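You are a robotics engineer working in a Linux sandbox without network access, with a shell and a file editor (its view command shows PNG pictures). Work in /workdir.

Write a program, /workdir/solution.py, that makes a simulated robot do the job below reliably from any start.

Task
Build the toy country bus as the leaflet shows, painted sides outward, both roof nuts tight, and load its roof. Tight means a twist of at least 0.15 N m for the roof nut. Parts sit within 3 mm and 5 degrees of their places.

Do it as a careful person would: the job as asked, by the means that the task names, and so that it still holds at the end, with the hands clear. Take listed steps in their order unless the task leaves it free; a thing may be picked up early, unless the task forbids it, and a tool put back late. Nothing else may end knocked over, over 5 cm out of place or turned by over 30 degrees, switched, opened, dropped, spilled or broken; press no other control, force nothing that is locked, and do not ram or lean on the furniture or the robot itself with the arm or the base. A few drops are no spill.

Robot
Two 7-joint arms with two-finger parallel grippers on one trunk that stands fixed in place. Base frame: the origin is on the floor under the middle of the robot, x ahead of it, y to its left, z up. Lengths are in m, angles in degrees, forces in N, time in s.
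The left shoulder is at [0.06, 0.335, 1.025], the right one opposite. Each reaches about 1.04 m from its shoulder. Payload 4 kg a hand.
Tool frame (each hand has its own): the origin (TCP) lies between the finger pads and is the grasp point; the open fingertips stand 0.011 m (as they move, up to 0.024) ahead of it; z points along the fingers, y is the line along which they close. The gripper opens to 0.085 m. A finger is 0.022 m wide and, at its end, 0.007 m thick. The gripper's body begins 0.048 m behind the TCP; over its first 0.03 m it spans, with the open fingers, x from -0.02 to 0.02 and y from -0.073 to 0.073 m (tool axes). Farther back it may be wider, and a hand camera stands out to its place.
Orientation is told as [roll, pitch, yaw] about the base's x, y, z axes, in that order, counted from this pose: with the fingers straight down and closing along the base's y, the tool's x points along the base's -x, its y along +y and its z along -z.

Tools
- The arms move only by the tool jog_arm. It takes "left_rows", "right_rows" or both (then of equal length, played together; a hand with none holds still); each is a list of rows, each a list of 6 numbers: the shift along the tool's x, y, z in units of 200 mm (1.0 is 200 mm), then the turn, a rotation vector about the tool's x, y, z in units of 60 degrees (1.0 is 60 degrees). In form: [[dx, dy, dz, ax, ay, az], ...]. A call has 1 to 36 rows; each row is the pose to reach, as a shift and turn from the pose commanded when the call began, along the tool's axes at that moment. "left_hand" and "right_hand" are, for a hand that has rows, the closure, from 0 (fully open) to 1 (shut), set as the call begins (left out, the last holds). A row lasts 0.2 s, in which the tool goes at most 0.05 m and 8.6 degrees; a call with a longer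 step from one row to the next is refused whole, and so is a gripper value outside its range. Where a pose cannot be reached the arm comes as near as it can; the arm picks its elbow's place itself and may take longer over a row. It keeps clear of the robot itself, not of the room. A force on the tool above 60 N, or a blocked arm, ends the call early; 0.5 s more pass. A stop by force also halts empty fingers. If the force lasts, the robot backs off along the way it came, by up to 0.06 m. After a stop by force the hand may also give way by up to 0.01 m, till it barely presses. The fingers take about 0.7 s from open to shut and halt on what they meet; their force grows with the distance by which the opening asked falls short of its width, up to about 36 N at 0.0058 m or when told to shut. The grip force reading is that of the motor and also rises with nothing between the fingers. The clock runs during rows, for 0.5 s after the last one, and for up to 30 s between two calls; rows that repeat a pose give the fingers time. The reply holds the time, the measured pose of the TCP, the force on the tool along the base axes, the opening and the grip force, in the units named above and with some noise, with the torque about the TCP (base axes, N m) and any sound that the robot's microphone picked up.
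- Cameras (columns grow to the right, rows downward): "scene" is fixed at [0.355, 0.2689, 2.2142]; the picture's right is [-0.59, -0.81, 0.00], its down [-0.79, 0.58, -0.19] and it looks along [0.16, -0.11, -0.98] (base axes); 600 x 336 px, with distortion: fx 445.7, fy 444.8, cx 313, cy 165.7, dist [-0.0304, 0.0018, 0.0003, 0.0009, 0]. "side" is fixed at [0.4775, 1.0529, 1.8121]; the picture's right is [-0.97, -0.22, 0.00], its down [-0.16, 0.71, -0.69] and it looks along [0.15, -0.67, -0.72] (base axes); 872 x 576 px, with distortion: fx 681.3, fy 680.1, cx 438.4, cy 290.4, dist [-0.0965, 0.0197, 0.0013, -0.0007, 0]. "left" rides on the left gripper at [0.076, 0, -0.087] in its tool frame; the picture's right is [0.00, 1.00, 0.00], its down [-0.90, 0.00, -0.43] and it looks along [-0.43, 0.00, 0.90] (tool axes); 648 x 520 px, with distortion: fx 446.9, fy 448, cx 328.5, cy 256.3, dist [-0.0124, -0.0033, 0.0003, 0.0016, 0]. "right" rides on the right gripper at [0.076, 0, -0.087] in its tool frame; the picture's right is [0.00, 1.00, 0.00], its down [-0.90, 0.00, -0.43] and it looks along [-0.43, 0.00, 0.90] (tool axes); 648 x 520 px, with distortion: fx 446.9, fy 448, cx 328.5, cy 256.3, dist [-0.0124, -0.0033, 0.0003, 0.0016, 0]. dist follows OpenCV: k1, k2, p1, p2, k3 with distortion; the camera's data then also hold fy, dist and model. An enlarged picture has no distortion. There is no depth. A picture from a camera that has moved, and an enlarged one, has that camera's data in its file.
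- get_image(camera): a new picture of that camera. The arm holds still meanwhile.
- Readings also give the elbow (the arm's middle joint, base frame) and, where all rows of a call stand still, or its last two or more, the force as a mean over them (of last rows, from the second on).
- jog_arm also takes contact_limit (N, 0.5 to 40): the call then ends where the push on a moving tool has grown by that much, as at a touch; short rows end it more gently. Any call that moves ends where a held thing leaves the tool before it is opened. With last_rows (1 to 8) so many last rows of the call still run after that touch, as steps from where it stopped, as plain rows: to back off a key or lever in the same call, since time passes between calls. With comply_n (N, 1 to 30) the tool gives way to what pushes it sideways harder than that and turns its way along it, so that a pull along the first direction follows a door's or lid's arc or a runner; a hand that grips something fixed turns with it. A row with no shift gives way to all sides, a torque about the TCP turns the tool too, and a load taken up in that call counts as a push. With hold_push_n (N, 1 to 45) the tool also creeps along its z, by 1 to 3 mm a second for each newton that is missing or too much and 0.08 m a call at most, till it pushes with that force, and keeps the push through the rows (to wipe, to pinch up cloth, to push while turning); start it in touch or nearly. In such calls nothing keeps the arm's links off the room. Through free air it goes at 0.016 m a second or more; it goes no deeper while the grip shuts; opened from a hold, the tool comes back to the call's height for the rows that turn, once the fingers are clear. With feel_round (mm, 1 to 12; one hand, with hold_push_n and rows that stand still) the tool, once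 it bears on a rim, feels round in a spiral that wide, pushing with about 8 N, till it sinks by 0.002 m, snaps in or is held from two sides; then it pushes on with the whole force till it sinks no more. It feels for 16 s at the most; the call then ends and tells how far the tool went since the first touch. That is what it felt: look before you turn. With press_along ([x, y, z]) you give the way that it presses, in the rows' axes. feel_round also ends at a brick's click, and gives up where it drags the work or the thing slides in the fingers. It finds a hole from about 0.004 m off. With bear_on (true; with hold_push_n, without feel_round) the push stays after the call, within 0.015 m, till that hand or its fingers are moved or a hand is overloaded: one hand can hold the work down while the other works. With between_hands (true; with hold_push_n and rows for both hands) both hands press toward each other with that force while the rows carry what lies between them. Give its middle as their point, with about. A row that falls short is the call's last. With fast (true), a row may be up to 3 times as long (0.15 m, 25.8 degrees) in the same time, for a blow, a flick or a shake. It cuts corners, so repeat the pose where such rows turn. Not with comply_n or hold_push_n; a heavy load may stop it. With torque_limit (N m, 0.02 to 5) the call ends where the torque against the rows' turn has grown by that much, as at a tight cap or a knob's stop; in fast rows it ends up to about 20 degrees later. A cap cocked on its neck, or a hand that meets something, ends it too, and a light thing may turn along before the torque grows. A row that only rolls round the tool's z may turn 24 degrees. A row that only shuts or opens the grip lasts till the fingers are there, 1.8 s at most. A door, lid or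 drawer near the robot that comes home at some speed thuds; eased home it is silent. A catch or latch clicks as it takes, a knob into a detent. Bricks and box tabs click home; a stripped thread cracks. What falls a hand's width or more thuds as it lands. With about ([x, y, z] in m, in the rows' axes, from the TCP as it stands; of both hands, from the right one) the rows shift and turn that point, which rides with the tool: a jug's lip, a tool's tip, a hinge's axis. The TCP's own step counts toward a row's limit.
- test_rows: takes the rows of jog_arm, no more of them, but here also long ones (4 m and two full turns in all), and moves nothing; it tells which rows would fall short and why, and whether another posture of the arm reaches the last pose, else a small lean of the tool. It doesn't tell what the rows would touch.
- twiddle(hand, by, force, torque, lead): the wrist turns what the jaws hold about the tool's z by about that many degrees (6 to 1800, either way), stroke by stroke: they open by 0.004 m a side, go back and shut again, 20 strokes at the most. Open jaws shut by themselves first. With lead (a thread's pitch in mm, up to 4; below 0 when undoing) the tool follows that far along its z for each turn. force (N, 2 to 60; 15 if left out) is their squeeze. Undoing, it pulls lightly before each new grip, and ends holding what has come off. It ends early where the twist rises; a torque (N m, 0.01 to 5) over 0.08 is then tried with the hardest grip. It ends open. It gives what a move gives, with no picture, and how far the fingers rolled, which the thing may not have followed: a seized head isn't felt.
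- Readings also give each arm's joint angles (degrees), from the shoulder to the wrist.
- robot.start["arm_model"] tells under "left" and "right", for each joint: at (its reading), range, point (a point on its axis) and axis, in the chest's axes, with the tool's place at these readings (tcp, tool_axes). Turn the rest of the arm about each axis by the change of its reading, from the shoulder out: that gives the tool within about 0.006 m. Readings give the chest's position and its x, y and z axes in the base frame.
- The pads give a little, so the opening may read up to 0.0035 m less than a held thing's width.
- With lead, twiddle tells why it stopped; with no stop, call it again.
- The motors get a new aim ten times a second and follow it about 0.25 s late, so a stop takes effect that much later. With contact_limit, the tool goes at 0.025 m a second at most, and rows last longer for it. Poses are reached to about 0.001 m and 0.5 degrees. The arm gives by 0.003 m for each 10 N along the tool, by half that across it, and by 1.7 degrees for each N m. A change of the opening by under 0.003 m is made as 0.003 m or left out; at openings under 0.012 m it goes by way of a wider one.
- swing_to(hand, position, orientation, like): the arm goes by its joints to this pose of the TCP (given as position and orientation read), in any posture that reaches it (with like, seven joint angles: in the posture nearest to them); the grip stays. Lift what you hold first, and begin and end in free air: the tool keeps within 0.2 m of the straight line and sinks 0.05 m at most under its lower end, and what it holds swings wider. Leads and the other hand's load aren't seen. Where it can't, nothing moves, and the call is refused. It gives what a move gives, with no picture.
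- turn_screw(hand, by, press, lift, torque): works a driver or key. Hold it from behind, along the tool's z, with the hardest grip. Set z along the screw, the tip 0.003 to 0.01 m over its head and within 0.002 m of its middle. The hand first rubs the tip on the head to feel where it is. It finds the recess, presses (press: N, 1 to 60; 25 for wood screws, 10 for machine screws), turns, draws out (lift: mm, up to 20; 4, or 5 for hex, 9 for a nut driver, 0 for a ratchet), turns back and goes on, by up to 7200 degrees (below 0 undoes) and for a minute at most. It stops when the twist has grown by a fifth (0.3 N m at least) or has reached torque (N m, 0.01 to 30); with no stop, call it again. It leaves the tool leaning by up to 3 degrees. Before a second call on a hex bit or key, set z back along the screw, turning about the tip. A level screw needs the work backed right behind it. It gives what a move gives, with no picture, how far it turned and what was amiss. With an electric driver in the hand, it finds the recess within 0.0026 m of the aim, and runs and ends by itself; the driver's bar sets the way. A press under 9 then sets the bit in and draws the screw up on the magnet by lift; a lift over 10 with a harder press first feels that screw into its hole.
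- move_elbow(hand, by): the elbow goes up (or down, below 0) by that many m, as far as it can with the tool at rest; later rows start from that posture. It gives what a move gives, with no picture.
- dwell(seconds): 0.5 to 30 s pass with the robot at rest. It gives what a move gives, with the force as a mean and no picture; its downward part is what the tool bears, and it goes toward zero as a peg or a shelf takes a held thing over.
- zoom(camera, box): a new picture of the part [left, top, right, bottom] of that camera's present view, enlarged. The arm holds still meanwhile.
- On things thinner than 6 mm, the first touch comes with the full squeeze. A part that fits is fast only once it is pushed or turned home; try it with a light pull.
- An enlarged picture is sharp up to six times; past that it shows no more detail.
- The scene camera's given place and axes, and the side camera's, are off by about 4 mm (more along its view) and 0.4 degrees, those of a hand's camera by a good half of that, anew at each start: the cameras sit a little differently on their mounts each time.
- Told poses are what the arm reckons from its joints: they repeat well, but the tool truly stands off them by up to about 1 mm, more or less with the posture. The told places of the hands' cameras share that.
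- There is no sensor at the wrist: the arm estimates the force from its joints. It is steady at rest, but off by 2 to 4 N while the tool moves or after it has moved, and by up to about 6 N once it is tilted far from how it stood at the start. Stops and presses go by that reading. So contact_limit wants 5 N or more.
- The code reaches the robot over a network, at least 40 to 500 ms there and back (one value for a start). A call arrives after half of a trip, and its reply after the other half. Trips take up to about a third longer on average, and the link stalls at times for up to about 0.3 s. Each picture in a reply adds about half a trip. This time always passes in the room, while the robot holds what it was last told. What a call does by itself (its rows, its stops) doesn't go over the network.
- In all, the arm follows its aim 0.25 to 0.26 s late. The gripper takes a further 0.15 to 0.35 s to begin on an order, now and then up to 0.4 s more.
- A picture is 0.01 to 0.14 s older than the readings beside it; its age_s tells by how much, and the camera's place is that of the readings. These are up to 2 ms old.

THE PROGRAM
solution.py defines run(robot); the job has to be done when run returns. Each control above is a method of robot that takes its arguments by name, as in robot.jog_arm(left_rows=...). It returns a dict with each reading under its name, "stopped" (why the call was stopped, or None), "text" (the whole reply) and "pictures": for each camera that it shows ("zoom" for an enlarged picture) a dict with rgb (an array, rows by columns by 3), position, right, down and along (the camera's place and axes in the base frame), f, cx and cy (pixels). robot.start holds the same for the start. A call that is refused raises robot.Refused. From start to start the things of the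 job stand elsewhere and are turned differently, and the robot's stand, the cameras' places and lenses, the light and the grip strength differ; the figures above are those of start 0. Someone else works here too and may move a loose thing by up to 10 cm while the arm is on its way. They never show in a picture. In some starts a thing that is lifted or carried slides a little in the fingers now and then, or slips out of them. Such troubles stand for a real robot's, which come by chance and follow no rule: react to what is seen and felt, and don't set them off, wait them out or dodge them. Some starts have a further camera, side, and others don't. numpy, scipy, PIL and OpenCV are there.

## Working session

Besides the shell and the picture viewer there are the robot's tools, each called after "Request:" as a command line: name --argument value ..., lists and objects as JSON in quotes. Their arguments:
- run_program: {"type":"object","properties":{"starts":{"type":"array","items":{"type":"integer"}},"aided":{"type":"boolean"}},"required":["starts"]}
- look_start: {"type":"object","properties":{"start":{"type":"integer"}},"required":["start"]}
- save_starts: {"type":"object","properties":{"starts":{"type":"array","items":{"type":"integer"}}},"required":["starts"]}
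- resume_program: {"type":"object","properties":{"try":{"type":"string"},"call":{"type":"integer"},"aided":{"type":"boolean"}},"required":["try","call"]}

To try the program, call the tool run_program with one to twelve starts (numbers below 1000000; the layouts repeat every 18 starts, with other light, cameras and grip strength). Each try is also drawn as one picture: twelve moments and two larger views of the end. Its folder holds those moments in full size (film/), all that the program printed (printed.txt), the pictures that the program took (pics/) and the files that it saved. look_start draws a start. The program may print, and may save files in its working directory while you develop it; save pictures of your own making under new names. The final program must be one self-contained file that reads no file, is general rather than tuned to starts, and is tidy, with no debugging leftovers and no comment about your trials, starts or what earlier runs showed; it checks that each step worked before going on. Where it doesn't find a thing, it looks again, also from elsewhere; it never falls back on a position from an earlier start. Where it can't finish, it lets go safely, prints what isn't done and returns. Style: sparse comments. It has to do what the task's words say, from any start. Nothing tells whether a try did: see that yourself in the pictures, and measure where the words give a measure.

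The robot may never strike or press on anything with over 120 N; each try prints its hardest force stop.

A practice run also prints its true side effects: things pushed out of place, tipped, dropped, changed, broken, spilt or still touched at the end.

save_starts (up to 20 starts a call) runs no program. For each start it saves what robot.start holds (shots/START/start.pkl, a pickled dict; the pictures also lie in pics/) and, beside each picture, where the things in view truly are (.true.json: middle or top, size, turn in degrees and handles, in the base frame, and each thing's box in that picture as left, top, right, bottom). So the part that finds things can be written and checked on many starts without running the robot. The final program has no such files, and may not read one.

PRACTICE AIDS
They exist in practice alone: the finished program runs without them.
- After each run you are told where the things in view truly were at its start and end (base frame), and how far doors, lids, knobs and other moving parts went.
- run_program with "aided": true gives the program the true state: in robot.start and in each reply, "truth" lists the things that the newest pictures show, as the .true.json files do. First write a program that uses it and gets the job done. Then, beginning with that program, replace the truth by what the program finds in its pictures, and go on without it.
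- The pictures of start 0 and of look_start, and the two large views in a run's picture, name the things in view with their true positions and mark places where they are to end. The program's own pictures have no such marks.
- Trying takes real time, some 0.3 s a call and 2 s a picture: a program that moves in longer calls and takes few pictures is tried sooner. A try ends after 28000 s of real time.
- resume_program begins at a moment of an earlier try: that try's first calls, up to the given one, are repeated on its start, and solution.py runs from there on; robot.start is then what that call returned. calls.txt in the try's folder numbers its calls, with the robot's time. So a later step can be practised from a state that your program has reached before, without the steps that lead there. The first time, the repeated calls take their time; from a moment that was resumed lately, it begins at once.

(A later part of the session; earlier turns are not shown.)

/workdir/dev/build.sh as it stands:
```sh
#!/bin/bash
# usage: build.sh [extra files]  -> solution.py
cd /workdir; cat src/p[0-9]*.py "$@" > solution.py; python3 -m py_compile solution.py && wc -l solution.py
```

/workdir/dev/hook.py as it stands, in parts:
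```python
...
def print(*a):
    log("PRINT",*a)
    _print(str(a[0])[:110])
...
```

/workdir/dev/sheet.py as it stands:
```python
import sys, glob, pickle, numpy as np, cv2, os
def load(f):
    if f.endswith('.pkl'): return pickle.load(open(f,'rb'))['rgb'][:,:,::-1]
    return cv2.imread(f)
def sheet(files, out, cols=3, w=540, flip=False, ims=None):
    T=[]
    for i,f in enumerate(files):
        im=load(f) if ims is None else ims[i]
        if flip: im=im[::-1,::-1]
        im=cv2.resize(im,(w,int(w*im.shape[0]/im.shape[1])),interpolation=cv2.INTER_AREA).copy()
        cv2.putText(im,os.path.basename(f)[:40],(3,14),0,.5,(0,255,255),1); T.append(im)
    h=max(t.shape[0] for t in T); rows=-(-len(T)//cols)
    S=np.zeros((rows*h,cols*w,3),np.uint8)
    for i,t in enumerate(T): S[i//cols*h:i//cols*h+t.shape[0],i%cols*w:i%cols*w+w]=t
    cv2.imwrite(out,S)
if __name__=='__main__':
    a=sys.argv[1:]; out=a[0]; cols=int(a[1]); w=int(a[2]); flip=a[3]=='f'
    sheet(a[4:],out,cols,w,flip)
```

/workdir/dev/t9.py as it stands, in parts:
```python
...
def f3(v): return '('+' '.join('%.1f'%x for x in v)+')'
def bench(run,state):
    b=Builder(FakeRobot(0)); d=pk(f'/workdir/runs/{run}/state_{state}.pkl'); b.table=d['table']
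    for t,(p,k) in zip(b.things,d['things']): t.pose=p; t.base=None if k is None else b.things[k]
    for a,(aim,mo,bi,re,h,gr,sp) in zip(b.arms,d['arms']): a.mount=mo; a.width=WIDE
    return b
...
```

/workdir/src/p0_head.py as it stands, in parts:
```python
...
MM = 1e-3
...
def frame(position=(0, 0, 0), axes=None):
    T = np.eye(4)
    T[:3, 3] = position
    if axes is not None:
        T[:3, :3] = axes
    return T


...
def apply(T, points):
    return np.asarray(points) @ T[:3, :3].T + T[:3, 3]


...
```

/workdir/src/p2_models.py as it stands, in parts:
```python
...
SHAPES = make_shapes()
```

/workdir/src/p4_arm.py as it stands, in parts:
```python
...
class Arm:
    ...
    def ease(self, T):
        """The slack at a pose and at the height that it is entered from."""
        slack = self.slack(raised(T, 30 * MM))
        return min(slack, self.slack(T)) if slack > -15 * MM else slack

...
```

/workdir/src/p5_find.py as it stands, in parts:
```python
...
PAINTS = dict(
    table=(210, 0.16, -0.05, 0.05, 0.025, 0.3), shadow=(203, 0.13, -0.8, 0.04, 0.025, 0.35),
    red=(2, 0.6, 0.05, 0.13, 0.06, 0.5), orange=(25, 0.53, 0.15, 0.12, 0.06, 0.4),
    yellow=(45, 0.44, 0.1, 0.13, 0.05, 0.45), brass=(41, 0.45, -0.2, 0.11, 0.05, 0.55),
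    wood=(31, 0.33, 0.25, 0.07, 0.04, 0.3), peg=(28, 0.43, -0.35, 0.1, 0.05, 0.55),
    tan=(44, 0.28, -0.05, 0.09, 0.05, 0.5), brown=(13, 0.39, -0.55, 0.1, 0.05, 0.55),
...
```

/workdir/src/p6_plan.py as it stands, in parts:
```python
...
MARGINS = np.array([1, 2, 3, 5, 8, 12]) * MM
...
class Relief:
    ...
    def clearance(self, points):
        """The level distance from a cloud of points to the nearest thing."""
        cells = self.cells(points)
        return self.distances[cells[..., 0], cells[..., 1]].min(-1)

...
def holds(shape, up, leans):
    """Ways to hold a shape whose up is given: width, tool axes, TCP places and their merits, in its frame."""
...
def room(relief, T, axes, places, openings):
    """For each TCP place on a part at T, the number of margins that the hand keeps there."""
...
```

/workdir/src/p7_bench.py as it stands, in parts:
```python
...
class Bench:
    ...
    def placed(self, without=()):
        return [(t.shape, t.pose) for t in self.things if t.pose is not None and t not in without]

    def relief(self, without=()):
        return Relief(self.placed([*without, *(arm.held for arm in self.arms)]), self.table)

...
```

```bash
cd /workdir; cat dev/hook.py dev/e8.py dev/e11.py dev/lg.sh dev/ed.py; sed -n 1,60p dev/t9.py; cat dev/dry2.py
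```

```text
# ---- development hooks
import pickle, time, os, traceback
LOG=None
def log(*a):
    LOG.write(' '.join(str(x) for x in a)+'\n'); LOG.flush()
class Counted:
    def __init__(s,r,n=0): s.r=r; s.n=n; s.start=r.start; s.t=0; s.last=r.start
    def __getattr__(s,k):
        f=getattr(s.r,k)
        if not callable(f) or isinstance(f,type): return f
        def g(**kw):
            s.n+=1; rep=f(**kw); s.t=rep.get('t',s.t); s.last=rep
            if rep.get('stopped') or k not in('jog_arm','get_image') or 'sound' in rep['text'] or 'reach' in rep['text']:
                log(f'   #{s.n} {k} |',' / '.join(l for l in rep['text'].split('\n') if not l.startswith(('left_','right_','chest','t:','left joints allow','right joints allow')))[:260].replace('the force on the tool changed by as much as was asked; the commanded pose now lies on the row\'s line, as far along as the tool got','TOUCH'),[np.round(rep[h+'_ft_force'],1).tolist() for h in HANDS if h+'_rows' in kw or kw.get('hand')==h])
            return rep
        return g
def f3(v): return '('+' '.join('%.1f'%x for x in v)+')'
def delta(A,B):
    return f3((B-A)[:3,3]/MM)+f3(np.degrees(Rotation.from_matrix(B[:3,:3]@A[:3,:3].T).as_rotvec()))
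def overlay(view, items, others=()):
    im=view.rgb[:,:,::-1].copy()
    for shape,T in items:
        p,a,w=shape.outline(apply(inv(T),view.eye)); P=apply(T,p); P=P[view.sees(P,others)]
        for u,v in view.project(P): cv2.circle(im,(int(u*16),int(v*16)),14,(255,0,255),-1,cv2.LINE_AA,4)
    return im
def spy(cls,name,before=None,after=None):
    f=getattr(cls,name)
    def g(s,*a,**k):
        if before: before(s,*a,**k)
        r=f(s,*a,**k)
        if after: after(s,r,*a,**k)
        return r
    setattr(cls,name,g)
def _refit(s,r,shape,T,views,near,far,without,axes=None):
    n=s.robot.n; kind=without[0].kind; m=frame(shape.middle)
    log(f'   #{n} fit {kind}{" held" if axes is not None else ""} q{r[1]:.2f}',delta(T@m,r[0]@m))
    os.makedirs('fits',exist_ok=True); cv2.imwrite(f'fits/{n:04d}_{kind.replace(" ","")}.jpg',overlay(views[-1],[(shape,r[0])],s.placed(without)))
spy(Bench,'refit',after=_refit)
def _take(s,thing,p):
    a=p.arm; st=p.start@p.grasp; g=p.goal@p.grasp
    log(f' #{s.robot.n} t{s.robot.t:.0f} take {thing.kind} m{p.merit:.1f} {a.hand} w{p.width/MM:.0f} o{p.opening/MM:.0f} at {f3(p.grasp[:3,3]/MM)} yaw {a.attitude(st)[0]:.0f}>{a.attitude(g)[0]:.0f} lean {f3(a.attitude(st)[1])} ease {a.ease(st)/MM:.0f} {a.ease(g)/MM:.0f} from {f3(p.start[:2,3]/MM)} to {f3(p.goal[:2,3]/MM)}'+('' if min(p.start[2,2],p.goal[2,2])>0.99 else f' up {f2(p.start[2,:3])}>{f2(p.goal[2,:3])} lean2 {f3(a.attitude(g)[1])}'))
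spy(Builder,'take',_take,lambda s,r,t,p:log(f'   #{s.robot.n} gripped {p.arm.width/MM:.1f}',delta(inv(p.grasp),p.arm.grip)))
_misfit=Shape.misfit
def _mf(*a):
    r=_misfit(*a); import sys; n=sys._getframe(1).f_code.co_name
    if n!='sits' or r[1]<0.02: log('     misfit',n,f3(np.array(r)/MM))
    return r
Shape.misfit=_mf
def f2(v): return '('+' '.join('%.2f'%x for x in v)+')'
spy(Bench,'refind',lambda s,t,v:log(f' #{s.robot.n} REFIND {t.kind}'),lambda s,r,t,v:log('  refound',f3(t.middle/MM),f2(t.pose[2,:3]),round(yaw_of(t.pose))))
spy(Bench,'review',lambda s,t:dump(s,'review '+t.kind))
_sf=search_freely
def search_freely(sights,shape,places,level,others,last):
    m,T=_sf(sights,shape,places,level,others,last); log(f'  free m{m:.2f}',f3(apply(T,shape.middle)/MM),f2(T[2,:3]),round(yaw_of(T)))
    os.makedirs('fits',exist_ok=True); ims=[overlay(s.view,[(shape,T)],others) for s in sights[:4]]
    if len(ims)==4: cv2.imwrite(f'fits/{BENCH[0].robot.n:04d}_free.jpg',cv2.resize(np.vstack([np.hstack(ims[:2]),np.hstack(ims[2:])]),(648,520),interpolation=cv2.INTER_AREA))
    return m,T
BENCH=[]
_search=search
def search(sights,shape,*a):
    r=_search(sights,shape,*a); log('  search',next((k for k,v in SHAPES.items() if v is shape),'?'),' '.join(f'{m:.2f}{f3(T[:2,3]/MM)}{yaw_of(T):.0f}' for m,T in r[:3])); return r
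_ms=mark_score
def mark_score(sights,shape,T):
    r=_ms(sights,shape,T); log('  mark',shape.mark,round(r,2)); return r
_print=print
def print(*a):
    log("PRINT",*a)
    _print(str(a[0])[:110])
def dump(s,tag):
    idx={id(t):k for k,t in enumerate(s.things)}
    pickle.dump(dict(n=s.robot.n,table=s.table,things=[(t.pose,idx.get(id(t.base))) for t in s.things],steps=[t.step for t in s.things],focus=idx[id(s.focus)],active=s.arms.index(s.active) if s.active else None,
        arms=[(a.aim,a.mount,a.bias,a.readings,idx.get(id(a.held)),a.grip,a.span) for a in s.arms]),open(f'state_{s.robot.n}.pkl','wb'))
    log(f'== #{s.robot.n} t{s.robot.t:.0f} cpu{time.process_time():.0f} {tag}')
def load(s,f):
    d=pickle.load(open(f,'rb')); s.robot.n=d['n']; s.table=d['table']; s.active=None if d['active'] is None else s.arms[d['active']]
    for t,(p,b) in zip(s.things,d['things']): t.pose=p; t.base=None if b is None else s.things[b]
    if 'steps' in d:
        s.focus=s.things[d['focus']]
        for t,k in zip(s.things,d['steps']): t.step=k
    else:
        for t in s.things:
            if t.base: t.step=next(k for k in range(len(STEPS)) if STEPS[k][0]==t.kind and s.sits(t,k))
    s.survey=lambda:None
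    for a,(aim,mo,bi,re,h,gr,sp) in zip(s.arms,d['arms']): a.aim,a.mount,a.bias,a.readings,a.grip,a.span=aim,mo,bi,re,gr,sp; a.held=None if h is None else s.things[h]
spy(Builder,'do_step',lambda s,k:dump(s,STEPS[k][0]))
def begin(robot,state=None):
    global LOG
    LOG=open('log.txt','w')
    if state:
        st=pickle.load(open('/workdir/shots/0/start.pkl','rb'))
        for k in ('arm_model','chest position'): robot.start.setdefault(k,st[k])
    b=Builder(Counted(robot)); BENCH[:]=[b]
    if state: load(b,state)
    return b
def run(robot):
    b=begin(robot)
    try: b.build()
    except (Trouble,SystemExit) as e: print('END '+repr(e))
    except Exception: log(traceback.format_exc()); print('CRASH')
    b.finish()
def run(robot):
    b=begin(robot); b.survey()
    left=robot.start['left_position']; rng=np.random.default_rng(int(abs(left[0]*1e4+left[1]*1e5)))
    sets=[['board','tailboard','crest','green seat','nut','bonnet','suitcase','churn'],['windscreen','ladder','grille','wheel','sack','oranges','purple seat','board']]
    kinds=sets[int(left[0]*1e2)%2] if not KINDS else KINDS
    for kind in kinds:
        t=next(t for t in b.things if t.kind==kind); dump(b,'TEST '+kind)
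        try:
            for stances in itertools.islice(b.spots(t,t.shape.rests[:1],(),0.08),8):
                plan=b.plan(t,stances)
                if plan: break
            b.take(t,plan); arm=plan.arm
            g=plan.goal@plan.grasp; axis=plan.goal[:3,1 if kind!='board' else 0]
            if kind in('green seat','bonnet','grille','oranges'): axis=plan.goal[:3,rng.integers(2)]
            opts=[frame(g[:3,3])@twist(np.r_[0,0,0,s*np.radians(58)*axis])@frame(axes=g[:3,:3]) for s in (1,-1)]
            g=max(opts,key=lambda T:arm.slack(raised(T,0.05)))
            g=raised(g,b.headroom(arm,b.relief(),g,WIDE,grade=2)+8*MM)
            b.travel(arm,g); arm.jaws(WIDE); log('DROPPED',kind)
        except Trouble as e: print('setup '+str(e))
        b.focus=t
        for k in range(4):
            try:
                b.empty_hands(); b.review(b.focus)
                if not t.stands or t.pose[2,2]<0.99: b.restand(t)
                print(f'OK {kind} {f3(t.middle/MM)} {yaw_of(t.pose):.0f}'); break
            except Trouble as e: print('Trouble '+str(e))
            except Exception: log(traceback.format_exc()); print('CRASH'); break
    dump(b,'end'); b.finish()
KINDS=None
#!/bin/bash
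# lg.sh run_start [from-regex] [n]
f=$(ls -d /workdir/runs/$1*|head -1)/log.txt
sed -n "/${2:-== }/,\$p" $f | grep -v "^  search" | sed -E "s/jog_arm \| stopped in row [0-9]+ \((left|right) hand\): the force on the tool changed by as much as was asked.*got/TOUCH/; s/jog_arm \| stopped in row [0-9]+ \((left|right) hand\): TOUCH/TOUCH/; s/^ +/ /" | cut -c1-${W:-170} | head -${3:-60}
def sub(f,a,b):
    f='/workdir/'+f; s=open(f).read(); assert s.count(a)==1,(f,a,s.count(a)); open(f,'w').write(s.replace(a,b))
def between(f,a,b,new):
    f='/workdir/'+f; s=open(f).read(); i=s.index(a); j=s.index(b,i+1) if b else len(s); open(f,'w').write(s[:i]+new+s[j:])
from lib import *
def f3(v): return '('+' '.join('%.1f'%x for x in v)+')'
def bench(run,state):
    b=Builder(FakeRobot(0)); d=pk(f'/workdir/runs/{run}/state_{state}.pkl'); b.table=d['table']
    for t,(p,k) in zip(b.things,d['things']): t.pose=p; t.base=None if k is None else b.things[k]
    for a,(aim,mo,bi,re,h,gr,sp) in zip(b.arms,d['arms']): a.mount=mo; a.width=WIDE
    return b
def getviews(b,run,ns):
    out=[]
    for n in ns:
        f=glob.glob(f'/workdir/runs/{run}/pics/{n:03d}_*.png')[0]
        out.append(b.arms['right' in f].view(loadpic(f)))
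    return out
CASES={'a':('014_start0',294,[346,349,351,353,355,357,359,362,365,367,369,371,374],'board'),
'b':('013_start2',253,[341,343,345,347,350],'board'),
'c':('013_start7',282,[333,335,337,339,342,344,346,349,351,353,355],'board'),
'd':('017_start48',479,[703,705,708,711,714,716,718,721,723,725,727],'ladder')}
if __name__=='__main__':
  for c in sys.argv[1:]:
    run,state,ns,kind=CASES[c]; b=bench(run,state); views=getviews(b,run,ns)
    for thing in [t for t in b.things if t.kind==kind and not t.base][:1]:
        t0=time.time()
        sights=[Colours(v,b.table) for v in views]
        for s in sights: s.expect(b.placed([thing]))
        t1=time.time()
        places=list(blobs(sights,thing.shape,b.relief([thing]),b.table)); t2=time.time()
        print([f3(p/MM) for p in places])
        m,T=search_freely(sights,thing.shape,places,b.table[2,3],b.placed([thing]),thing.pose)
        print(c,kind,'m%.2f'%m,f3(apply(T,thing.shape.middle)/MM),f3(T[2,:3]),round(yaw_of(T)),'was',f3(thing.pose[:3,3]/MM),round(yaw_of(thing.pose)),'t %.1f %.1f %.1f'%(t1-t0,t2-t1,time.time()-t2))
        ims=[overlay(v,[(thing.shape,T)],1.5,25,b.placed([thing])) for v in views if v.sees(apply(T,thing.shape.points)).mean()>0.5][:6]
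        if ims: sheet(['']*len(ims),f'/workdir/v/{c}.png',3,330,ims=ims)
# every part falls into a random rest near its place just before its step
from dry import *
import copy
def f2(v): return '('+' '.join('%.1f'%x for x in v)+')'
seed=int(os.environ.get('SEED',0)); only=os.environ.get('ONLY')
for i in [int(a) for a in sys.argv[1:] if a!='-v']:
    rng=np.random.default_rng(seed*100+i); b=make(i); b.survey(); out=[]
    import builtins; P=builtins.print
    while b.steps_left():
        k=b.steps_left()[0]; t=[t for t in b.loose() if t.kind==STEPS[k][0]][0]; b.make_way(t); home=t.pose; b.focus=t
        if not only or t.kind in only.split(','):
            rel=b.relief([t])
            for _ in range(300):
                w=np.array([apply(R,t.shape.centre)[2]**-2 for R in t.shape.rests[1:]]); r=1+rng.choice(len(w),p=w/w.sum()); T=frame(t.middle*(1,1,0)+(*rng.normal(size=2)*0.03,b.level))@turn('z',rng.uniform(0,360))@t.shape.rests[r]
                if abs(T[2,0])>0.9 and t.kind=='board' or (t.kind=='roof'): continue
                if rel.clearance(apply(T,t.shape.cloud))>1*MM and on_table(b.table,apply(T,t.shape.points)).all(): t.pose=T; break
        n=len(b.takes); t0=time.time(); up=t.pose[2,:3]; ok=False; gp=b.relief([t]).clearance(apply(t.pose,t.shape.cloud))
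        for _ in range(3):
            try: b.do_step(k); ok=True; break
            except Trouble as e: err=e; b.focus=t
        if not only or t.kind in only.split(','): print(f'L{i} {t.kind} up{f2(up)} gap{gp/MM:.0f} takes {len(b.takes)-n} {time.time()-t0:.0f}s',[x for x in b.takes[n:] if x!=t.kind] or '','' if ok else f'FAIL {err} {f3(t.middle/MM)} {yaw_of(t.pose):.0f}',flush=True)
        if not ok:
            for a in b.arms: a.held=None
            b.join(t,k)
```

```bash
cd /workdir; cat dev/dry.py | head -80; cat dev/dryall.sh; W=160 dev/lg.sh 019_start1 "== " 400 | grep -E "^==|PRINT|take|refound|DROPPED" | head -90
```

```text
# dry run with perfect sight: python3 dry.py [-v] layouts...
from lib import *
V='-v' in sys.argv
def f3(v): return '('+' '.join('%.0f'%x for x in v)+')'
def layout(i):
    tr=truth_of(i); extra=[]
    fs=glob.glob(f'/workdir/runs/*_start{i}/state_*.pkl')
    if os.path.exists(f'/workdir/dev/found{i}.pkl'): src=pk(f'/workdir/dev/found{i}.pkl')
    elif fs: src=list(zip(SEARCH_ORDER,[p for p,_ in pk(min(fs,key=lambda f:int(f.split('_')[-1][:-4])))['things']]))
    else: src=[x for x in pk('/workdir/dev/found1.pkl') if x[0]=='leaflet']
    return tr+[(n,T) for n,T in src if n not in NAMES.values()]
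class Dry(Builder):
    def survey(s):
        for n,T in s.lay:
            t=next(t for t in s.things if t.kind==n and t.pose is None); t.pose=T
            if n in ALIKE_BOTH_WAYS and T[:3,0]@s.chassis.pose[:3,0]<0: t.pose=T@turn('z',180)
        for a in s.arms: a.aim=a.pose=tool_pose((0.42, 0.55 * a.side, 1.03), 180, (0, -15))
    def confirm(s,*a): return True
    def confirm_held(s,arm,v): arm.held.pose=arm.tool@arm.grip; return True
    def refit(s,shape,T,*a): return T,1,100
    def review(s,*a): pass
    def orient(s,*a): pass
    def loose(s): return [t for t in Builder.loose(s) if t.pose is not None]
    def steps_left(s): return [k for k in Builder.steps_left(s) if any(t.kind==STEPS[k][0] for t in s.loose())]
    def take(s,thing,p,*a,**k):
        arm=p.arm; st=p.start@p.grasp; g=p.goal@p.grasp; s.want=s.span=p.width; s.target=thing
        line=f'{thing.kind} m{p.merit:.1f} {arm.hand} w{p.width/MM:.0f} o{p.opening/MM:.0f} at {f3(p.grasp[:3,3]/MM)} yaw {arm.attitude(st)[0]:.0f}>{arm.attitude(g)[0]:.0f} lean {f3(arm.attitude(st)[1])} ease {arm.ease(st)/MM:.0f} {arm.ease(g)/MM:.0f} {f3(p.start[:2,3]/MM)}>{f3(p.goal[:2,3]/MM)}'
        s.takes.append(thing.kind)
        if V or (__name__=="__main__" and ((p.merit<1 and thing.kind!="board") or p.merit<-1)): print('  ',line)
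        Builder.take(s,thing,p,*a,**k)
    def slide_home(s,arm,goal,floor):
        arm.glide(raised(goal@inv(arm.grip),DROPS['board']),contact_limit=1); arm.grip=inv(arm.tool)@goal; return True
    def screw_down(s,arm,base,place):
        s.travel(arm,base.pose@place@inv(arm.grip)); s.let_go(arm)
def follow(a,poses,opening=None,**o):
    b=a.robot.b; a.roll=0
    if opening is not None: a.width=max(opening,b.want if opening==0 and b.want else 0); b.want=0 if opening==0 else b.want
    stop=None
    for T in poses:
        if a.slack(T)<-6*MM: b.warn(f'reach {round(a.slack(T)/MM,-1):.0f}')
        pts=apply(T,np.vstack(hand_cloud(round(a.width/MM))))
        if 'contact_limit' in o:
            if a.held:
                P=apply(T@a.grip,a.held.shape.points); lv=b.floor(a)
                if P[:,2].min()<lv: T=raised(T,lv-P[:,2].min()); stop='touch'
        else:
            if a.held and a.aim is not T: pts=np.vstack([pts,apply(raised(T@a.grip,MM),a.held.shape.cloud)])
            for t in b.things:
                if t.pose is None or t is a.held or (t is b.target and a.width<=b.span+MM) or (b.dragging and t in b.family(b.chassis)): continue
                q=apply(inv(t.pose),pts); q=q[np.linalg.norm(q-t.shape.middle,axis=1)<t.shape.radius]
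                if len(q) and t.shape.holds(q).any(): (b.takes[-1],t.kind[-4:]) in (('board','seat'),('nut','reen'),('nut','oard')) or b.warn(f'touches {t.kind} in {sys._getframe(2).f_code.co_name}<{sys._getframe(3).f_code.co_name}<{sys._getframe(4).f_code.co_name} at {f3(q[t.shape.holds(q)][0]/MM)}' if V else f'touches {t.kind}')
        a.aim=a.pose=T
        if stop: break
    if a.held: b.span=a.span
    return stop
def floor(s,a):
    p=(a.tool@a.grip)[:3,3]; q=apply(inv(s.chassis.pose),p)
    if abs(q[0])>0.17 or abs(q[1])>0.055: return 0.74
    return 0.79+(0.088 if a.held is s.roof else 0.0965 if (a.held.kind,'roof') in [x[:2] for x in STEPS] else DROPS.get(a.held.kind,0)*0.95)
Dry.floor=floor
def warn(s,w):
    w=(s.takes[-1] if s.takes else '')+': '+w
    if w not in s.warned: s.warned.add(w); print('   !',w)
Dry.warn=warn
_drag=Dry.drag
def drag(s,*a):
    s.dragging=True; _drag(s,*a); s.dragging=False
Dry.drag=drag
Arm.follow=follow; Arm.look=lambda a:None
def make(i):
    r=FakeRobot(i); b=r.b=Dry(r); b.lay=layout(i); b.takes=[]; b.warned=set(); b.want=b.span=0; b.target=None; b.dragging=False; return b
for i in [int(a) for a in sys.argv[1:] if a!='-v' and __name__=='__main__']:
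    b=make(i); t0=time.time(); print('layout',i,len(b.lay))
    try: b.build()
    except Trouble as e: print('  FAILED',e)
    print('   takes',len(b.takes),'%.0fs'%(time.time()-t0),[k for k,c in collections.Counter(b.takes).items() if c>1])
export OMP_NUM_THREADS=1 OPENBLAS_NUM_THREADS=1; cd /workdir/dev
(python3 dry.py $1 0 1 2 3 4 5 6 7 8 > /tmp/a.txt 2>&1 & python3 dry.py $1 9 10 11 12 13 14 15 16 17 > /tmp/b.txt 2>&1; wait); cat /tmp/a.txt /tmp/b.txt | cut -c1-150 | uniq > /tmp/all.txt
== #24 t81 cpu66 TEST windscreen
 #24 t81 take windscreen m3.1 left w12 o24 at (0.0 0.0 102.5) yaw 192>178 lean (0.1 0.0) ease 139 146 from (616.3 450.6) to (602.6 476.9)
DROPPED windscreen
== #35 t106 cpu68 review windscreen
 refound (625.1 482.8 749.3) (-1.00 -0.07 -0.00) 176
 refound (592.2 556.0 761.0) (0.00 -0.00 1.00) -101
 #64 t215 take windscreen m-4.5 left w10 o16 at (-21.5 -45.0 67.0) yaw 86>118 lean (10.2 3.1) ease 96 58 from (628.9 534.7) to (601.6 476.7) up (-1.00 -0.07 -0.
PRINT Trouble the left arm was stopped: stopped in row 2 (left hand): the held thing left the tool; the commanded pose is now the measured one
== #74 t238 cpu119 review windscreen
 refound (620.6 462.0 749.3) (-1.00 -0.07 -0.00) -175
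 #98 t305 take windscreen m-4.7 left w10 o16 at (-22.5 45.0 62.0) yaw 95>118 lean (9.6 4.7) ease 87 46 from (615.8 513.8) to (601.6 476.7) up (-1.00 -0.07 -0.00
PRINT OK windscreen (602.5 474.5 791.7) -62
== #119 t349 cpu146 TEST ladder
 #119 t349 take ladder m3.2 right w38 o50 at (-2.5 0.0 94.5) yaw 297>268 lean (-4.5 -2.3) ease 48 129 from (592.6 -378.1) to (578.0 -401.1)
DROPPED ladder
== #132 t379 cpu148 review ladder
 refound (569.1 -386.5 748.0) (1.00 0.00 -0.08) 78
 #151 t439 take ladder m-1.1 right w38 o50 at (18.8 0.0 55.5) yaw 258>268 lean (-29.2 6.3) ease 144 25 from (558.1 -437.2) to (566.0 -437.0) up (1.00 0.00 -0.08
PRINT OK ladder (566.3 -437.2 791.5) -92
== #166 t475 cpu174 TEST grille
 #166 t475 take grille m3.9 left w14 o26 at (0.0 0.0 37.5) yaw 169>178 lean (-0.9 -4.9) ease 170 157 from (591.3 551.1) to (590.4 589.9)
DROPPED grille
== #179 t501 cpu175 review grille
 refound (631.1 585.1 761.0) (0.00 -0.00 1.00) -132
PRINT OK grille (631.1 585.1 761.0) -132
== #199 t566 cpu201 TEST wheel
 #199 t566 take wheel m2.3 right w44 o56 at (0.0 0.0 25.5) yaw 211>88 lean (5.2 -8.6) ease 23 118 from (801.2 -223.2) to (662.0 -401.1)
DROPPED wheel
== #212 t602 cpu202 review wheel
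 refound (713.6 -296.9 747.0) (-0.00 0.00 1.00) -50
PRINT OK wheel (713.6 -296.9 747.0) -50
== #231 t659 cpu227 TEST sack
 #231 t659 take sack m3.9 right w48 o60 at (0.0 0.0 35.5) yaw 189>178 lean (0.0 -0.0) ease 60 115 from (700.7 -169.8) to (662.0 -401.1)
DROPPED sack
== #243 t691 cpu228 review sack
 refound (652.8 -454.5 755.2) (-0.00 -0.00 1.00) -97
 refound (718.5 -240.6 754.1) (0.00 -0.00 1.00) -102
PRINT OK sack (652.8 -454.5 755.2) -97
== #275 t804 cpu287 TEST oranges
 #275 t804 take oranges m3.9 right w32 o44 at (-2.5 0.0 30.5) yaw 258>268 lean (-9.8 2.1) ease 36 118 from (718.5 -240.6) to (662.1 -365.1)
DROPPED oranges
== #286 t837 cpu288 review oranges
 refound (659.1 -316.8 754.1) (0.00 -0.00 1.00) -100
 refound (750.0 -353.0 757.1) (-0.00 -0.00 1.00) -92
PRINT OK oranges (659.1 -316.8 754.1) -100
== #314 t936 cpu343 TEST purple seat
 #314 t936 take purple seat m3.9 right w8 o20 at (9.0 0.0 47.5) yaw 166>178 lean (-0.1 0.0) ease 151 118 from (608.8 -173.7) to (638.2 -161.1)
DROPPED purple seat
== #325 t964 cpu344 review purple seat
 refound (613.2 -186.9 753.0) (-1.00 -0.00 0.00) -74
 #344 t1029 take purple seat m-6.6 right w74 o78 at (-6.5 0.0 22.3) yaw 106>268 lean (33.6 9.9) ease 124 59 from (606.2 -163.2) to (710.1 -245.1) up (-1.00 -0.0
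PRINT OK purple seat (710.0 -245.1 764.5) 88
== #360 t1071 cpu383 TEST board
 #360 t1071 take board m4.0 left w12 o24 at (0.0 0.0 27.5) yaw 268>268 lean (-0.1 -0.0) ease 51 54 from (553.8 43.2) to (566.3 55.0)
DROPPED board
== #373 t1097 cpu384 review board
 refound (574.5 56.8 746.0) (-0.00 1.00 0.00) -97
 #390 t1165 take board m-3.0 left w22 o34 at (-5.0 22.5 11.0) yaw 263>208 lean (-24.8 3.0) ease 111 128 from (585.4 55.5) to (571.4 45.2) up (-0.00 1.00 0.00)>(
 #405 t1221 take board m-0.6 left w12 o24 at (-83.0 0.0 28.5) yaw 118>268 lean (-53.0 -28.2) ease 47 127 from (570.4 45.2) to (566.3 55.0) up (-1.00 -0.00 -0.00
PRINT OK board (566.8 56.0 751.4) -92
== #427 t1267 cpu461 end
PRINT Not done. Still to be fitted: bonnet, grille, tailboard, windscreen, green seat, orange seat, purple seat, teal seat, board, board, roof, nut, nut, ladder
```

```bash
cd /workdir; dev/build.sh; export OMP_NUM_THREADS=1 OPENBLAS_NUM_THREADS=1; W=170 dev/lg.sh 019_start2 "== " 400 | grep -E "^==|PRINT|take|refound|DROPPED" | head -24; ls runs/019_start2/state_*; cat dev/lib.py | head -40
```

```text
1840 solution.py
== #29 t94 cpu66 TEST board
 #29 t94 take board m4.0 left w12 o24 at (0.0 0.0 33.5) yaw 267>269 lean (0.0 -0.1) ease 67 61 from (611.5 68.5) to (625.9 69.0)
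DROPPED board
== #41 t119 cpu67 review board
 refound (655.8 75.3 745.9) (0.00 1.00 0.00) -106
 refound (798.4 440.0 751.2) (0.00 -0.00 1.00) -62
 #67 t221 take board m3.4 left w12 o24 at (-7.5 0.0 30.5) yaw 91>90 lean (-35.0 -0.4) ease 165 65 from (575.1 65.6) to (686.3 368.9)
PRINT Trouble the hand has no room to move the board
== #83 t260 cpu140 review board
 refound (686.6 370.1 750.9) (0.00 -0.00 1.00) -90
 refound (846.8 409.9 751.2) (0.00 -0.00 1.00) -56
 #112 t368 take green seat m3.9 right w8 o20 at (9.0 0.0 47.5) yaw 157>179 lean (0.1 0.0) ease 111 183 from (618.1 -77.3) to (577.4 -362.9)
PRINT Trouble the hand has no room to move the board
== #128 t409 cpu213 review green seat
 refound (578.6 -363.4 764.7) (0.00 0.00 1.00) -91
PRINT Trouble the hand has no room to move the board
== #146 t461 cpu238 review green seat
 refound (578.6 -363.4 764.7) (0.00 0.00 1.00) -91
PRINT Trouble the hand has no room to move the board
== #164 t525 cpu262 TEST tailboard
 #164 t525 take tailboard m3.8 left w16 o28 at (0.0 0.0 81.5) yaw 187>180 lean (0.1 -0.0) ease 166 166 from (590.4 348.8) to (590.3 357.1)
DROPPED tailboard
== #177 t558 cpu263 review tailboard
 refound (599.6 405.3 747.9) (-1.00 -0.00 0.00) -92
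runs/019_start2/state_128.pkl
runs/019_start2/state_146.pkl
runs/019_start2/state_164.pkl
runs/019_start2/state_177.pkl
runs/019_start2/state_231.pkl
runs/019_start2/state_243.pkl
runs/019_start2/state_285.pkl
runs/019_start2/state_29.pkl
runs/019_start2/state_345.pkl
runs/019_start2/state_358.pkl
runs/019_start2/state_385.pkl
runs/019_start2/state_41.pkl
runs/019_start2/state_411.pkl
runs/019_start2/state_437.pkl
runs/019_start2/state_463.pkl
runs/019_start2/state_476.pkl
runs/019_start2/state_494.pkl
runs/019_start2/state_505.pkl
runs/019_start2/state_525.pkl
runs/019_start2/state_538.pkl
runs/019_start2/state_629.pkl
runs/019_start2/state_643.pkl
runs/019_start2/state_726.pkl
runs/019_start2/state_83.pkl
import glob, pickle, json, os, sys, time
for _f in sorted(glob.glob('/workdir/src/p[0-9]*.py')):
    exec(compile(open(_f).read(), _f, 'exec'))
sys.path.insert(0,'/workdir/dev')
from sheet import sheet
def pk(f): return pickle.load(open(f,'rb'))
def loadpic(f):
    d=json.load(open(f[:-4]+'.json')); d={k:(np.array(v) if isinstance(v,list) else v) for k,v in d.items()}
    d['rgb']=cv2.imread(f)[:,:,::-1].copy(); return d
def overlay(view, items, scale=1.0, crop=None, others=()):
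    im=cv2.resize(view.rgb[:,:,::-1],None,fx=scale,fy=scale,interpolation=cv2.INTER_CUBIC).copy(); allp=[]
    for shape,T in items:
        p,a,w=shape.outline(apply(inv(T),view.eye)); P=apply(T,p); P=P[view.sees(P,[o for o in others if o[1] is not T])]
        if len(P)==0: continue
        uv=(view.project(P)+0.5)*scale-0.5; allp.append(uv)
        for u,v in uv: cv2.circle(im,(int(u*16),int(v*16)),16,(255,0,255),-1,cv2.LINE_AA,4)
    if crop and allp:
        uv=np.vstack(allp); c=(uv.min(0)+uv.max(0))/2; h=max(uv.max(0)-uv.min(0))/2+crop
        M=np.array([[1,0,h-c[0]],[0,1,h-c[1]]]); im=cv2.warpAffine(im,M,(int(2*h),int(2*h)))
    return im
def tool(s,h): return frame(s[h+'_position'],Rotation.from_euler('xyz',s[h+'_orientation'],degrees=True).as_matrix()@np.diag([-1,1,-1]))
NAMES={'bus chassis':'chassis','radiator grille':'grille','bus bonnet':'bonnet','windscreen frame':'windscreen','bus tailboard':'tailboard','green bus seat':'green seat','orange bus seat':'orange seat','purple bus seat':'purple seat','teal bus seat':'teal seat','bus side board':'board','bus roof':'roof','roof crest':'crest','bus ladder':'ladder','toy coffee sack':'sack','toy orange load':'oranges'}
def truth_of(i):
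    out=[]
    for t in json.load(open(f'/workdir/shots/{i%18}/pics/000_scene.true.json'))['things']:
        n=NAMES[t['name']]; sh=SHAPES[n]; T=upright(*t['centre'][:2],0.74,t['yaw'])@frame((-sh.middle[0],-sh.middle[1],-sh.points[:,2].min())); out.append((n,T))
    return out
class FakeRobot:
    def __init__(s,i): s.start=pk(f'/workdir/shots/{i}/start.pkl')
TABLE0=frame((0.87,0.08,0.74))
def survey_views(i,run='011',with_start=False):
    r=FakeRobot(i); arms={h:Arm(r,h) for h in HANDS}; rec=pk(f'/workdir/runs/{run}_start{i}/survey.pkl'); views=[]
    for h,a in arms.items():
        pics=[p for hh,p,_ in rec if hh==h]+([r.start['pictures'][h]] if with_start else []); a.calibrate(pics); views+=[a.view(p) for p in pics]
    return views,arms,View(rec[-1][1])
```

```bash
cd /workdir/dev; export OMP_NUM_THREADS=1 OPENBLAS_NUM_THREADS=1; cat > top.py <<'E'
from t9 import *
def top(b,f,extra=(),box=(500,1050,-480,640),k=0.9):
    x0,x1,y0,y1=box; im=np.full((int((x1-x0)*k),int((y1-y0)*k),3),235,np.uint8)
    def px(P): return np.c_[(y1-P[:,1]/MM)*k,(x1-P[:,0]/MM)*k].astype(np.int32)
    cv2.polylines(im,[cv2.convexHull(px(apply(b.table,SHAPES['table'].points)))],True,(0,0,0))
    its=[(apply(T,s.points),s.paint) for sh,T in list(b.placed())+list(extra) for s in sh.body]
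    for P,paint in sorted(its,key=lambda x:x[0][:,2].max()):
        h,s,v=PAINTS.get(paint,(0,0,-0.6))[:3]; c=cv2.cvtColor(np.uint8([[[h/2,min(255,s*400),min(255,200*np.exp(v*.7))]]]),cv2.COLOR_HSV2BGR)[0,0].tolist()
        H=cv2.convexHull(px(P)); cv2.fillConvexPoly(im,H,c); cv2.polylines(im,[H],True,(60,60,60))
    cv2.imwrite(f,im)
E
cat > t10.py <<'E'
from top import *
b=bench('019_start2',146); t=[t for t in b.things if t.kind=='board' and not t.stands][0]
top(b,'/workdir/v/top.png')
print(f3(t.middle/MM),t.pose.round(2)); print([f3(r[2,:3]) for r in t.shape.rests])
rel=b.relief([t]); print('gap',rel.clearance(apply(t.pose,t.shape.cloud)))
before=b.relief()
for width,axes,places,merit in holds(t.shape,tuple(t.pose[2,:3].round(2)),range(-60,61,5))[:60:2]:
    op=[width+2*m+2*MM for m in MARGINS[:4]]
    r=room(before,t.pose,axes,places,op); print(round(width/MM),f3(axes[:,2]),len(places),np.bincount(r,minlength=5),[round(a.ease(t.pose@frame(places[merit.argmax()],axes))/MM) for a in b.arms])
E
python3 t10.py
```

```text
(655.8 75.3 745.9) [[-0.28  0.   -0.96  0.67]
 [-0.96 -0.    0.28  0.07]
 [ 0.    1.    0.    0.75]
 [ 0.    0.    0.    1.  ]]
['(0.0 0.0 1.0)', '(1.0 0.0 0.0)', '(0.0 1.0 0.0)', '(0.0 -1.0 0.0)', '(-1.0 0.0 0.0)', '(0.0 0.0 -1.0)']
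gap 0.003
22 (-0.0 -1.0 0.0) 588 [588   0   0   0   0] [76, -17]
22 (0.2 -1.0 -0.0) 609 [609   0   0   0   0] [81, -43]
22 (-0.2 -1.0 0.0) 609 [609   0   0   0   0] [67, -8]
22 (-0.3 -1.0 0.0) 588 [588   0   0   0   0] [62, -3]
22 (0.3 -1.0 -0.0) 588 [588   0   0   0   0] [82, -63]
22 (0.1 -1.0 -0.0) 609 [609   0   0   0   0] [79, -20]
22 (-0.1 -1.0 0.0) 609 [609   0   0   0   0] [72, -13]
22 (0.3 -0.9 -0.0) 609 [609   0   0   0   0] [82, -86]
22 (-0.3 -0.9 0.0) 609 [609   0   0   0   0] [55, 2]
22 (0.4 -0.9 -0.0) 609 [609   0   0   0   0] [81, -106]
22 (-0.4 -0.9 0.0) 609 [609   0   0   0   0] [48, 7]
22 (0.5 -0.9 -0.0) 609 [609   0   0   0   0] [80, -126]
22 (-0.5 -0.9 0.0) 609 [609   0   0   0   0] [41, 12]
22 (0.6 -0.8 -0.0) 609 [609   0   0   0   0] [77, -145]
22 (-0.6 -0.8 0.0) 609 [609   0   0   0   0] [33, 17]
22 (0.6 -0.8 -0.0) 609 [609   0   0   0   0] [72, -165]
22 (-0.6 -0.8 0.0) 609 [609   0   0   0   0] [23, 22]
22 (0.7 -0.7 -0.0) 609 [609   0   0   0   0] [67, -182]
22 (-0.7 -0.7 0.0) 609 [609   0   0   0   0] [13, 27]
22 (0.8 -0.6 -0.0) 609 [609   0   0   0   0] [61, -199]
22 (-0.8 -0.6 0.0) 609 [609   0   0   0   0] [4, 31]
22 (0.8 -0.6 -0.0) 588 [588   0   0   0   0] [54, -214]
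22 (-0.8 -0.6 0.0) 588 [588   0   0   0   0] [-7, 36]
22 (0.9 -0.5 -0.0) 567 [567   0   0   0   0] [47, -229]
22 (-0.9 -0.5 0.0) 567 [567   0   0   0   0] [-16, 39]
```

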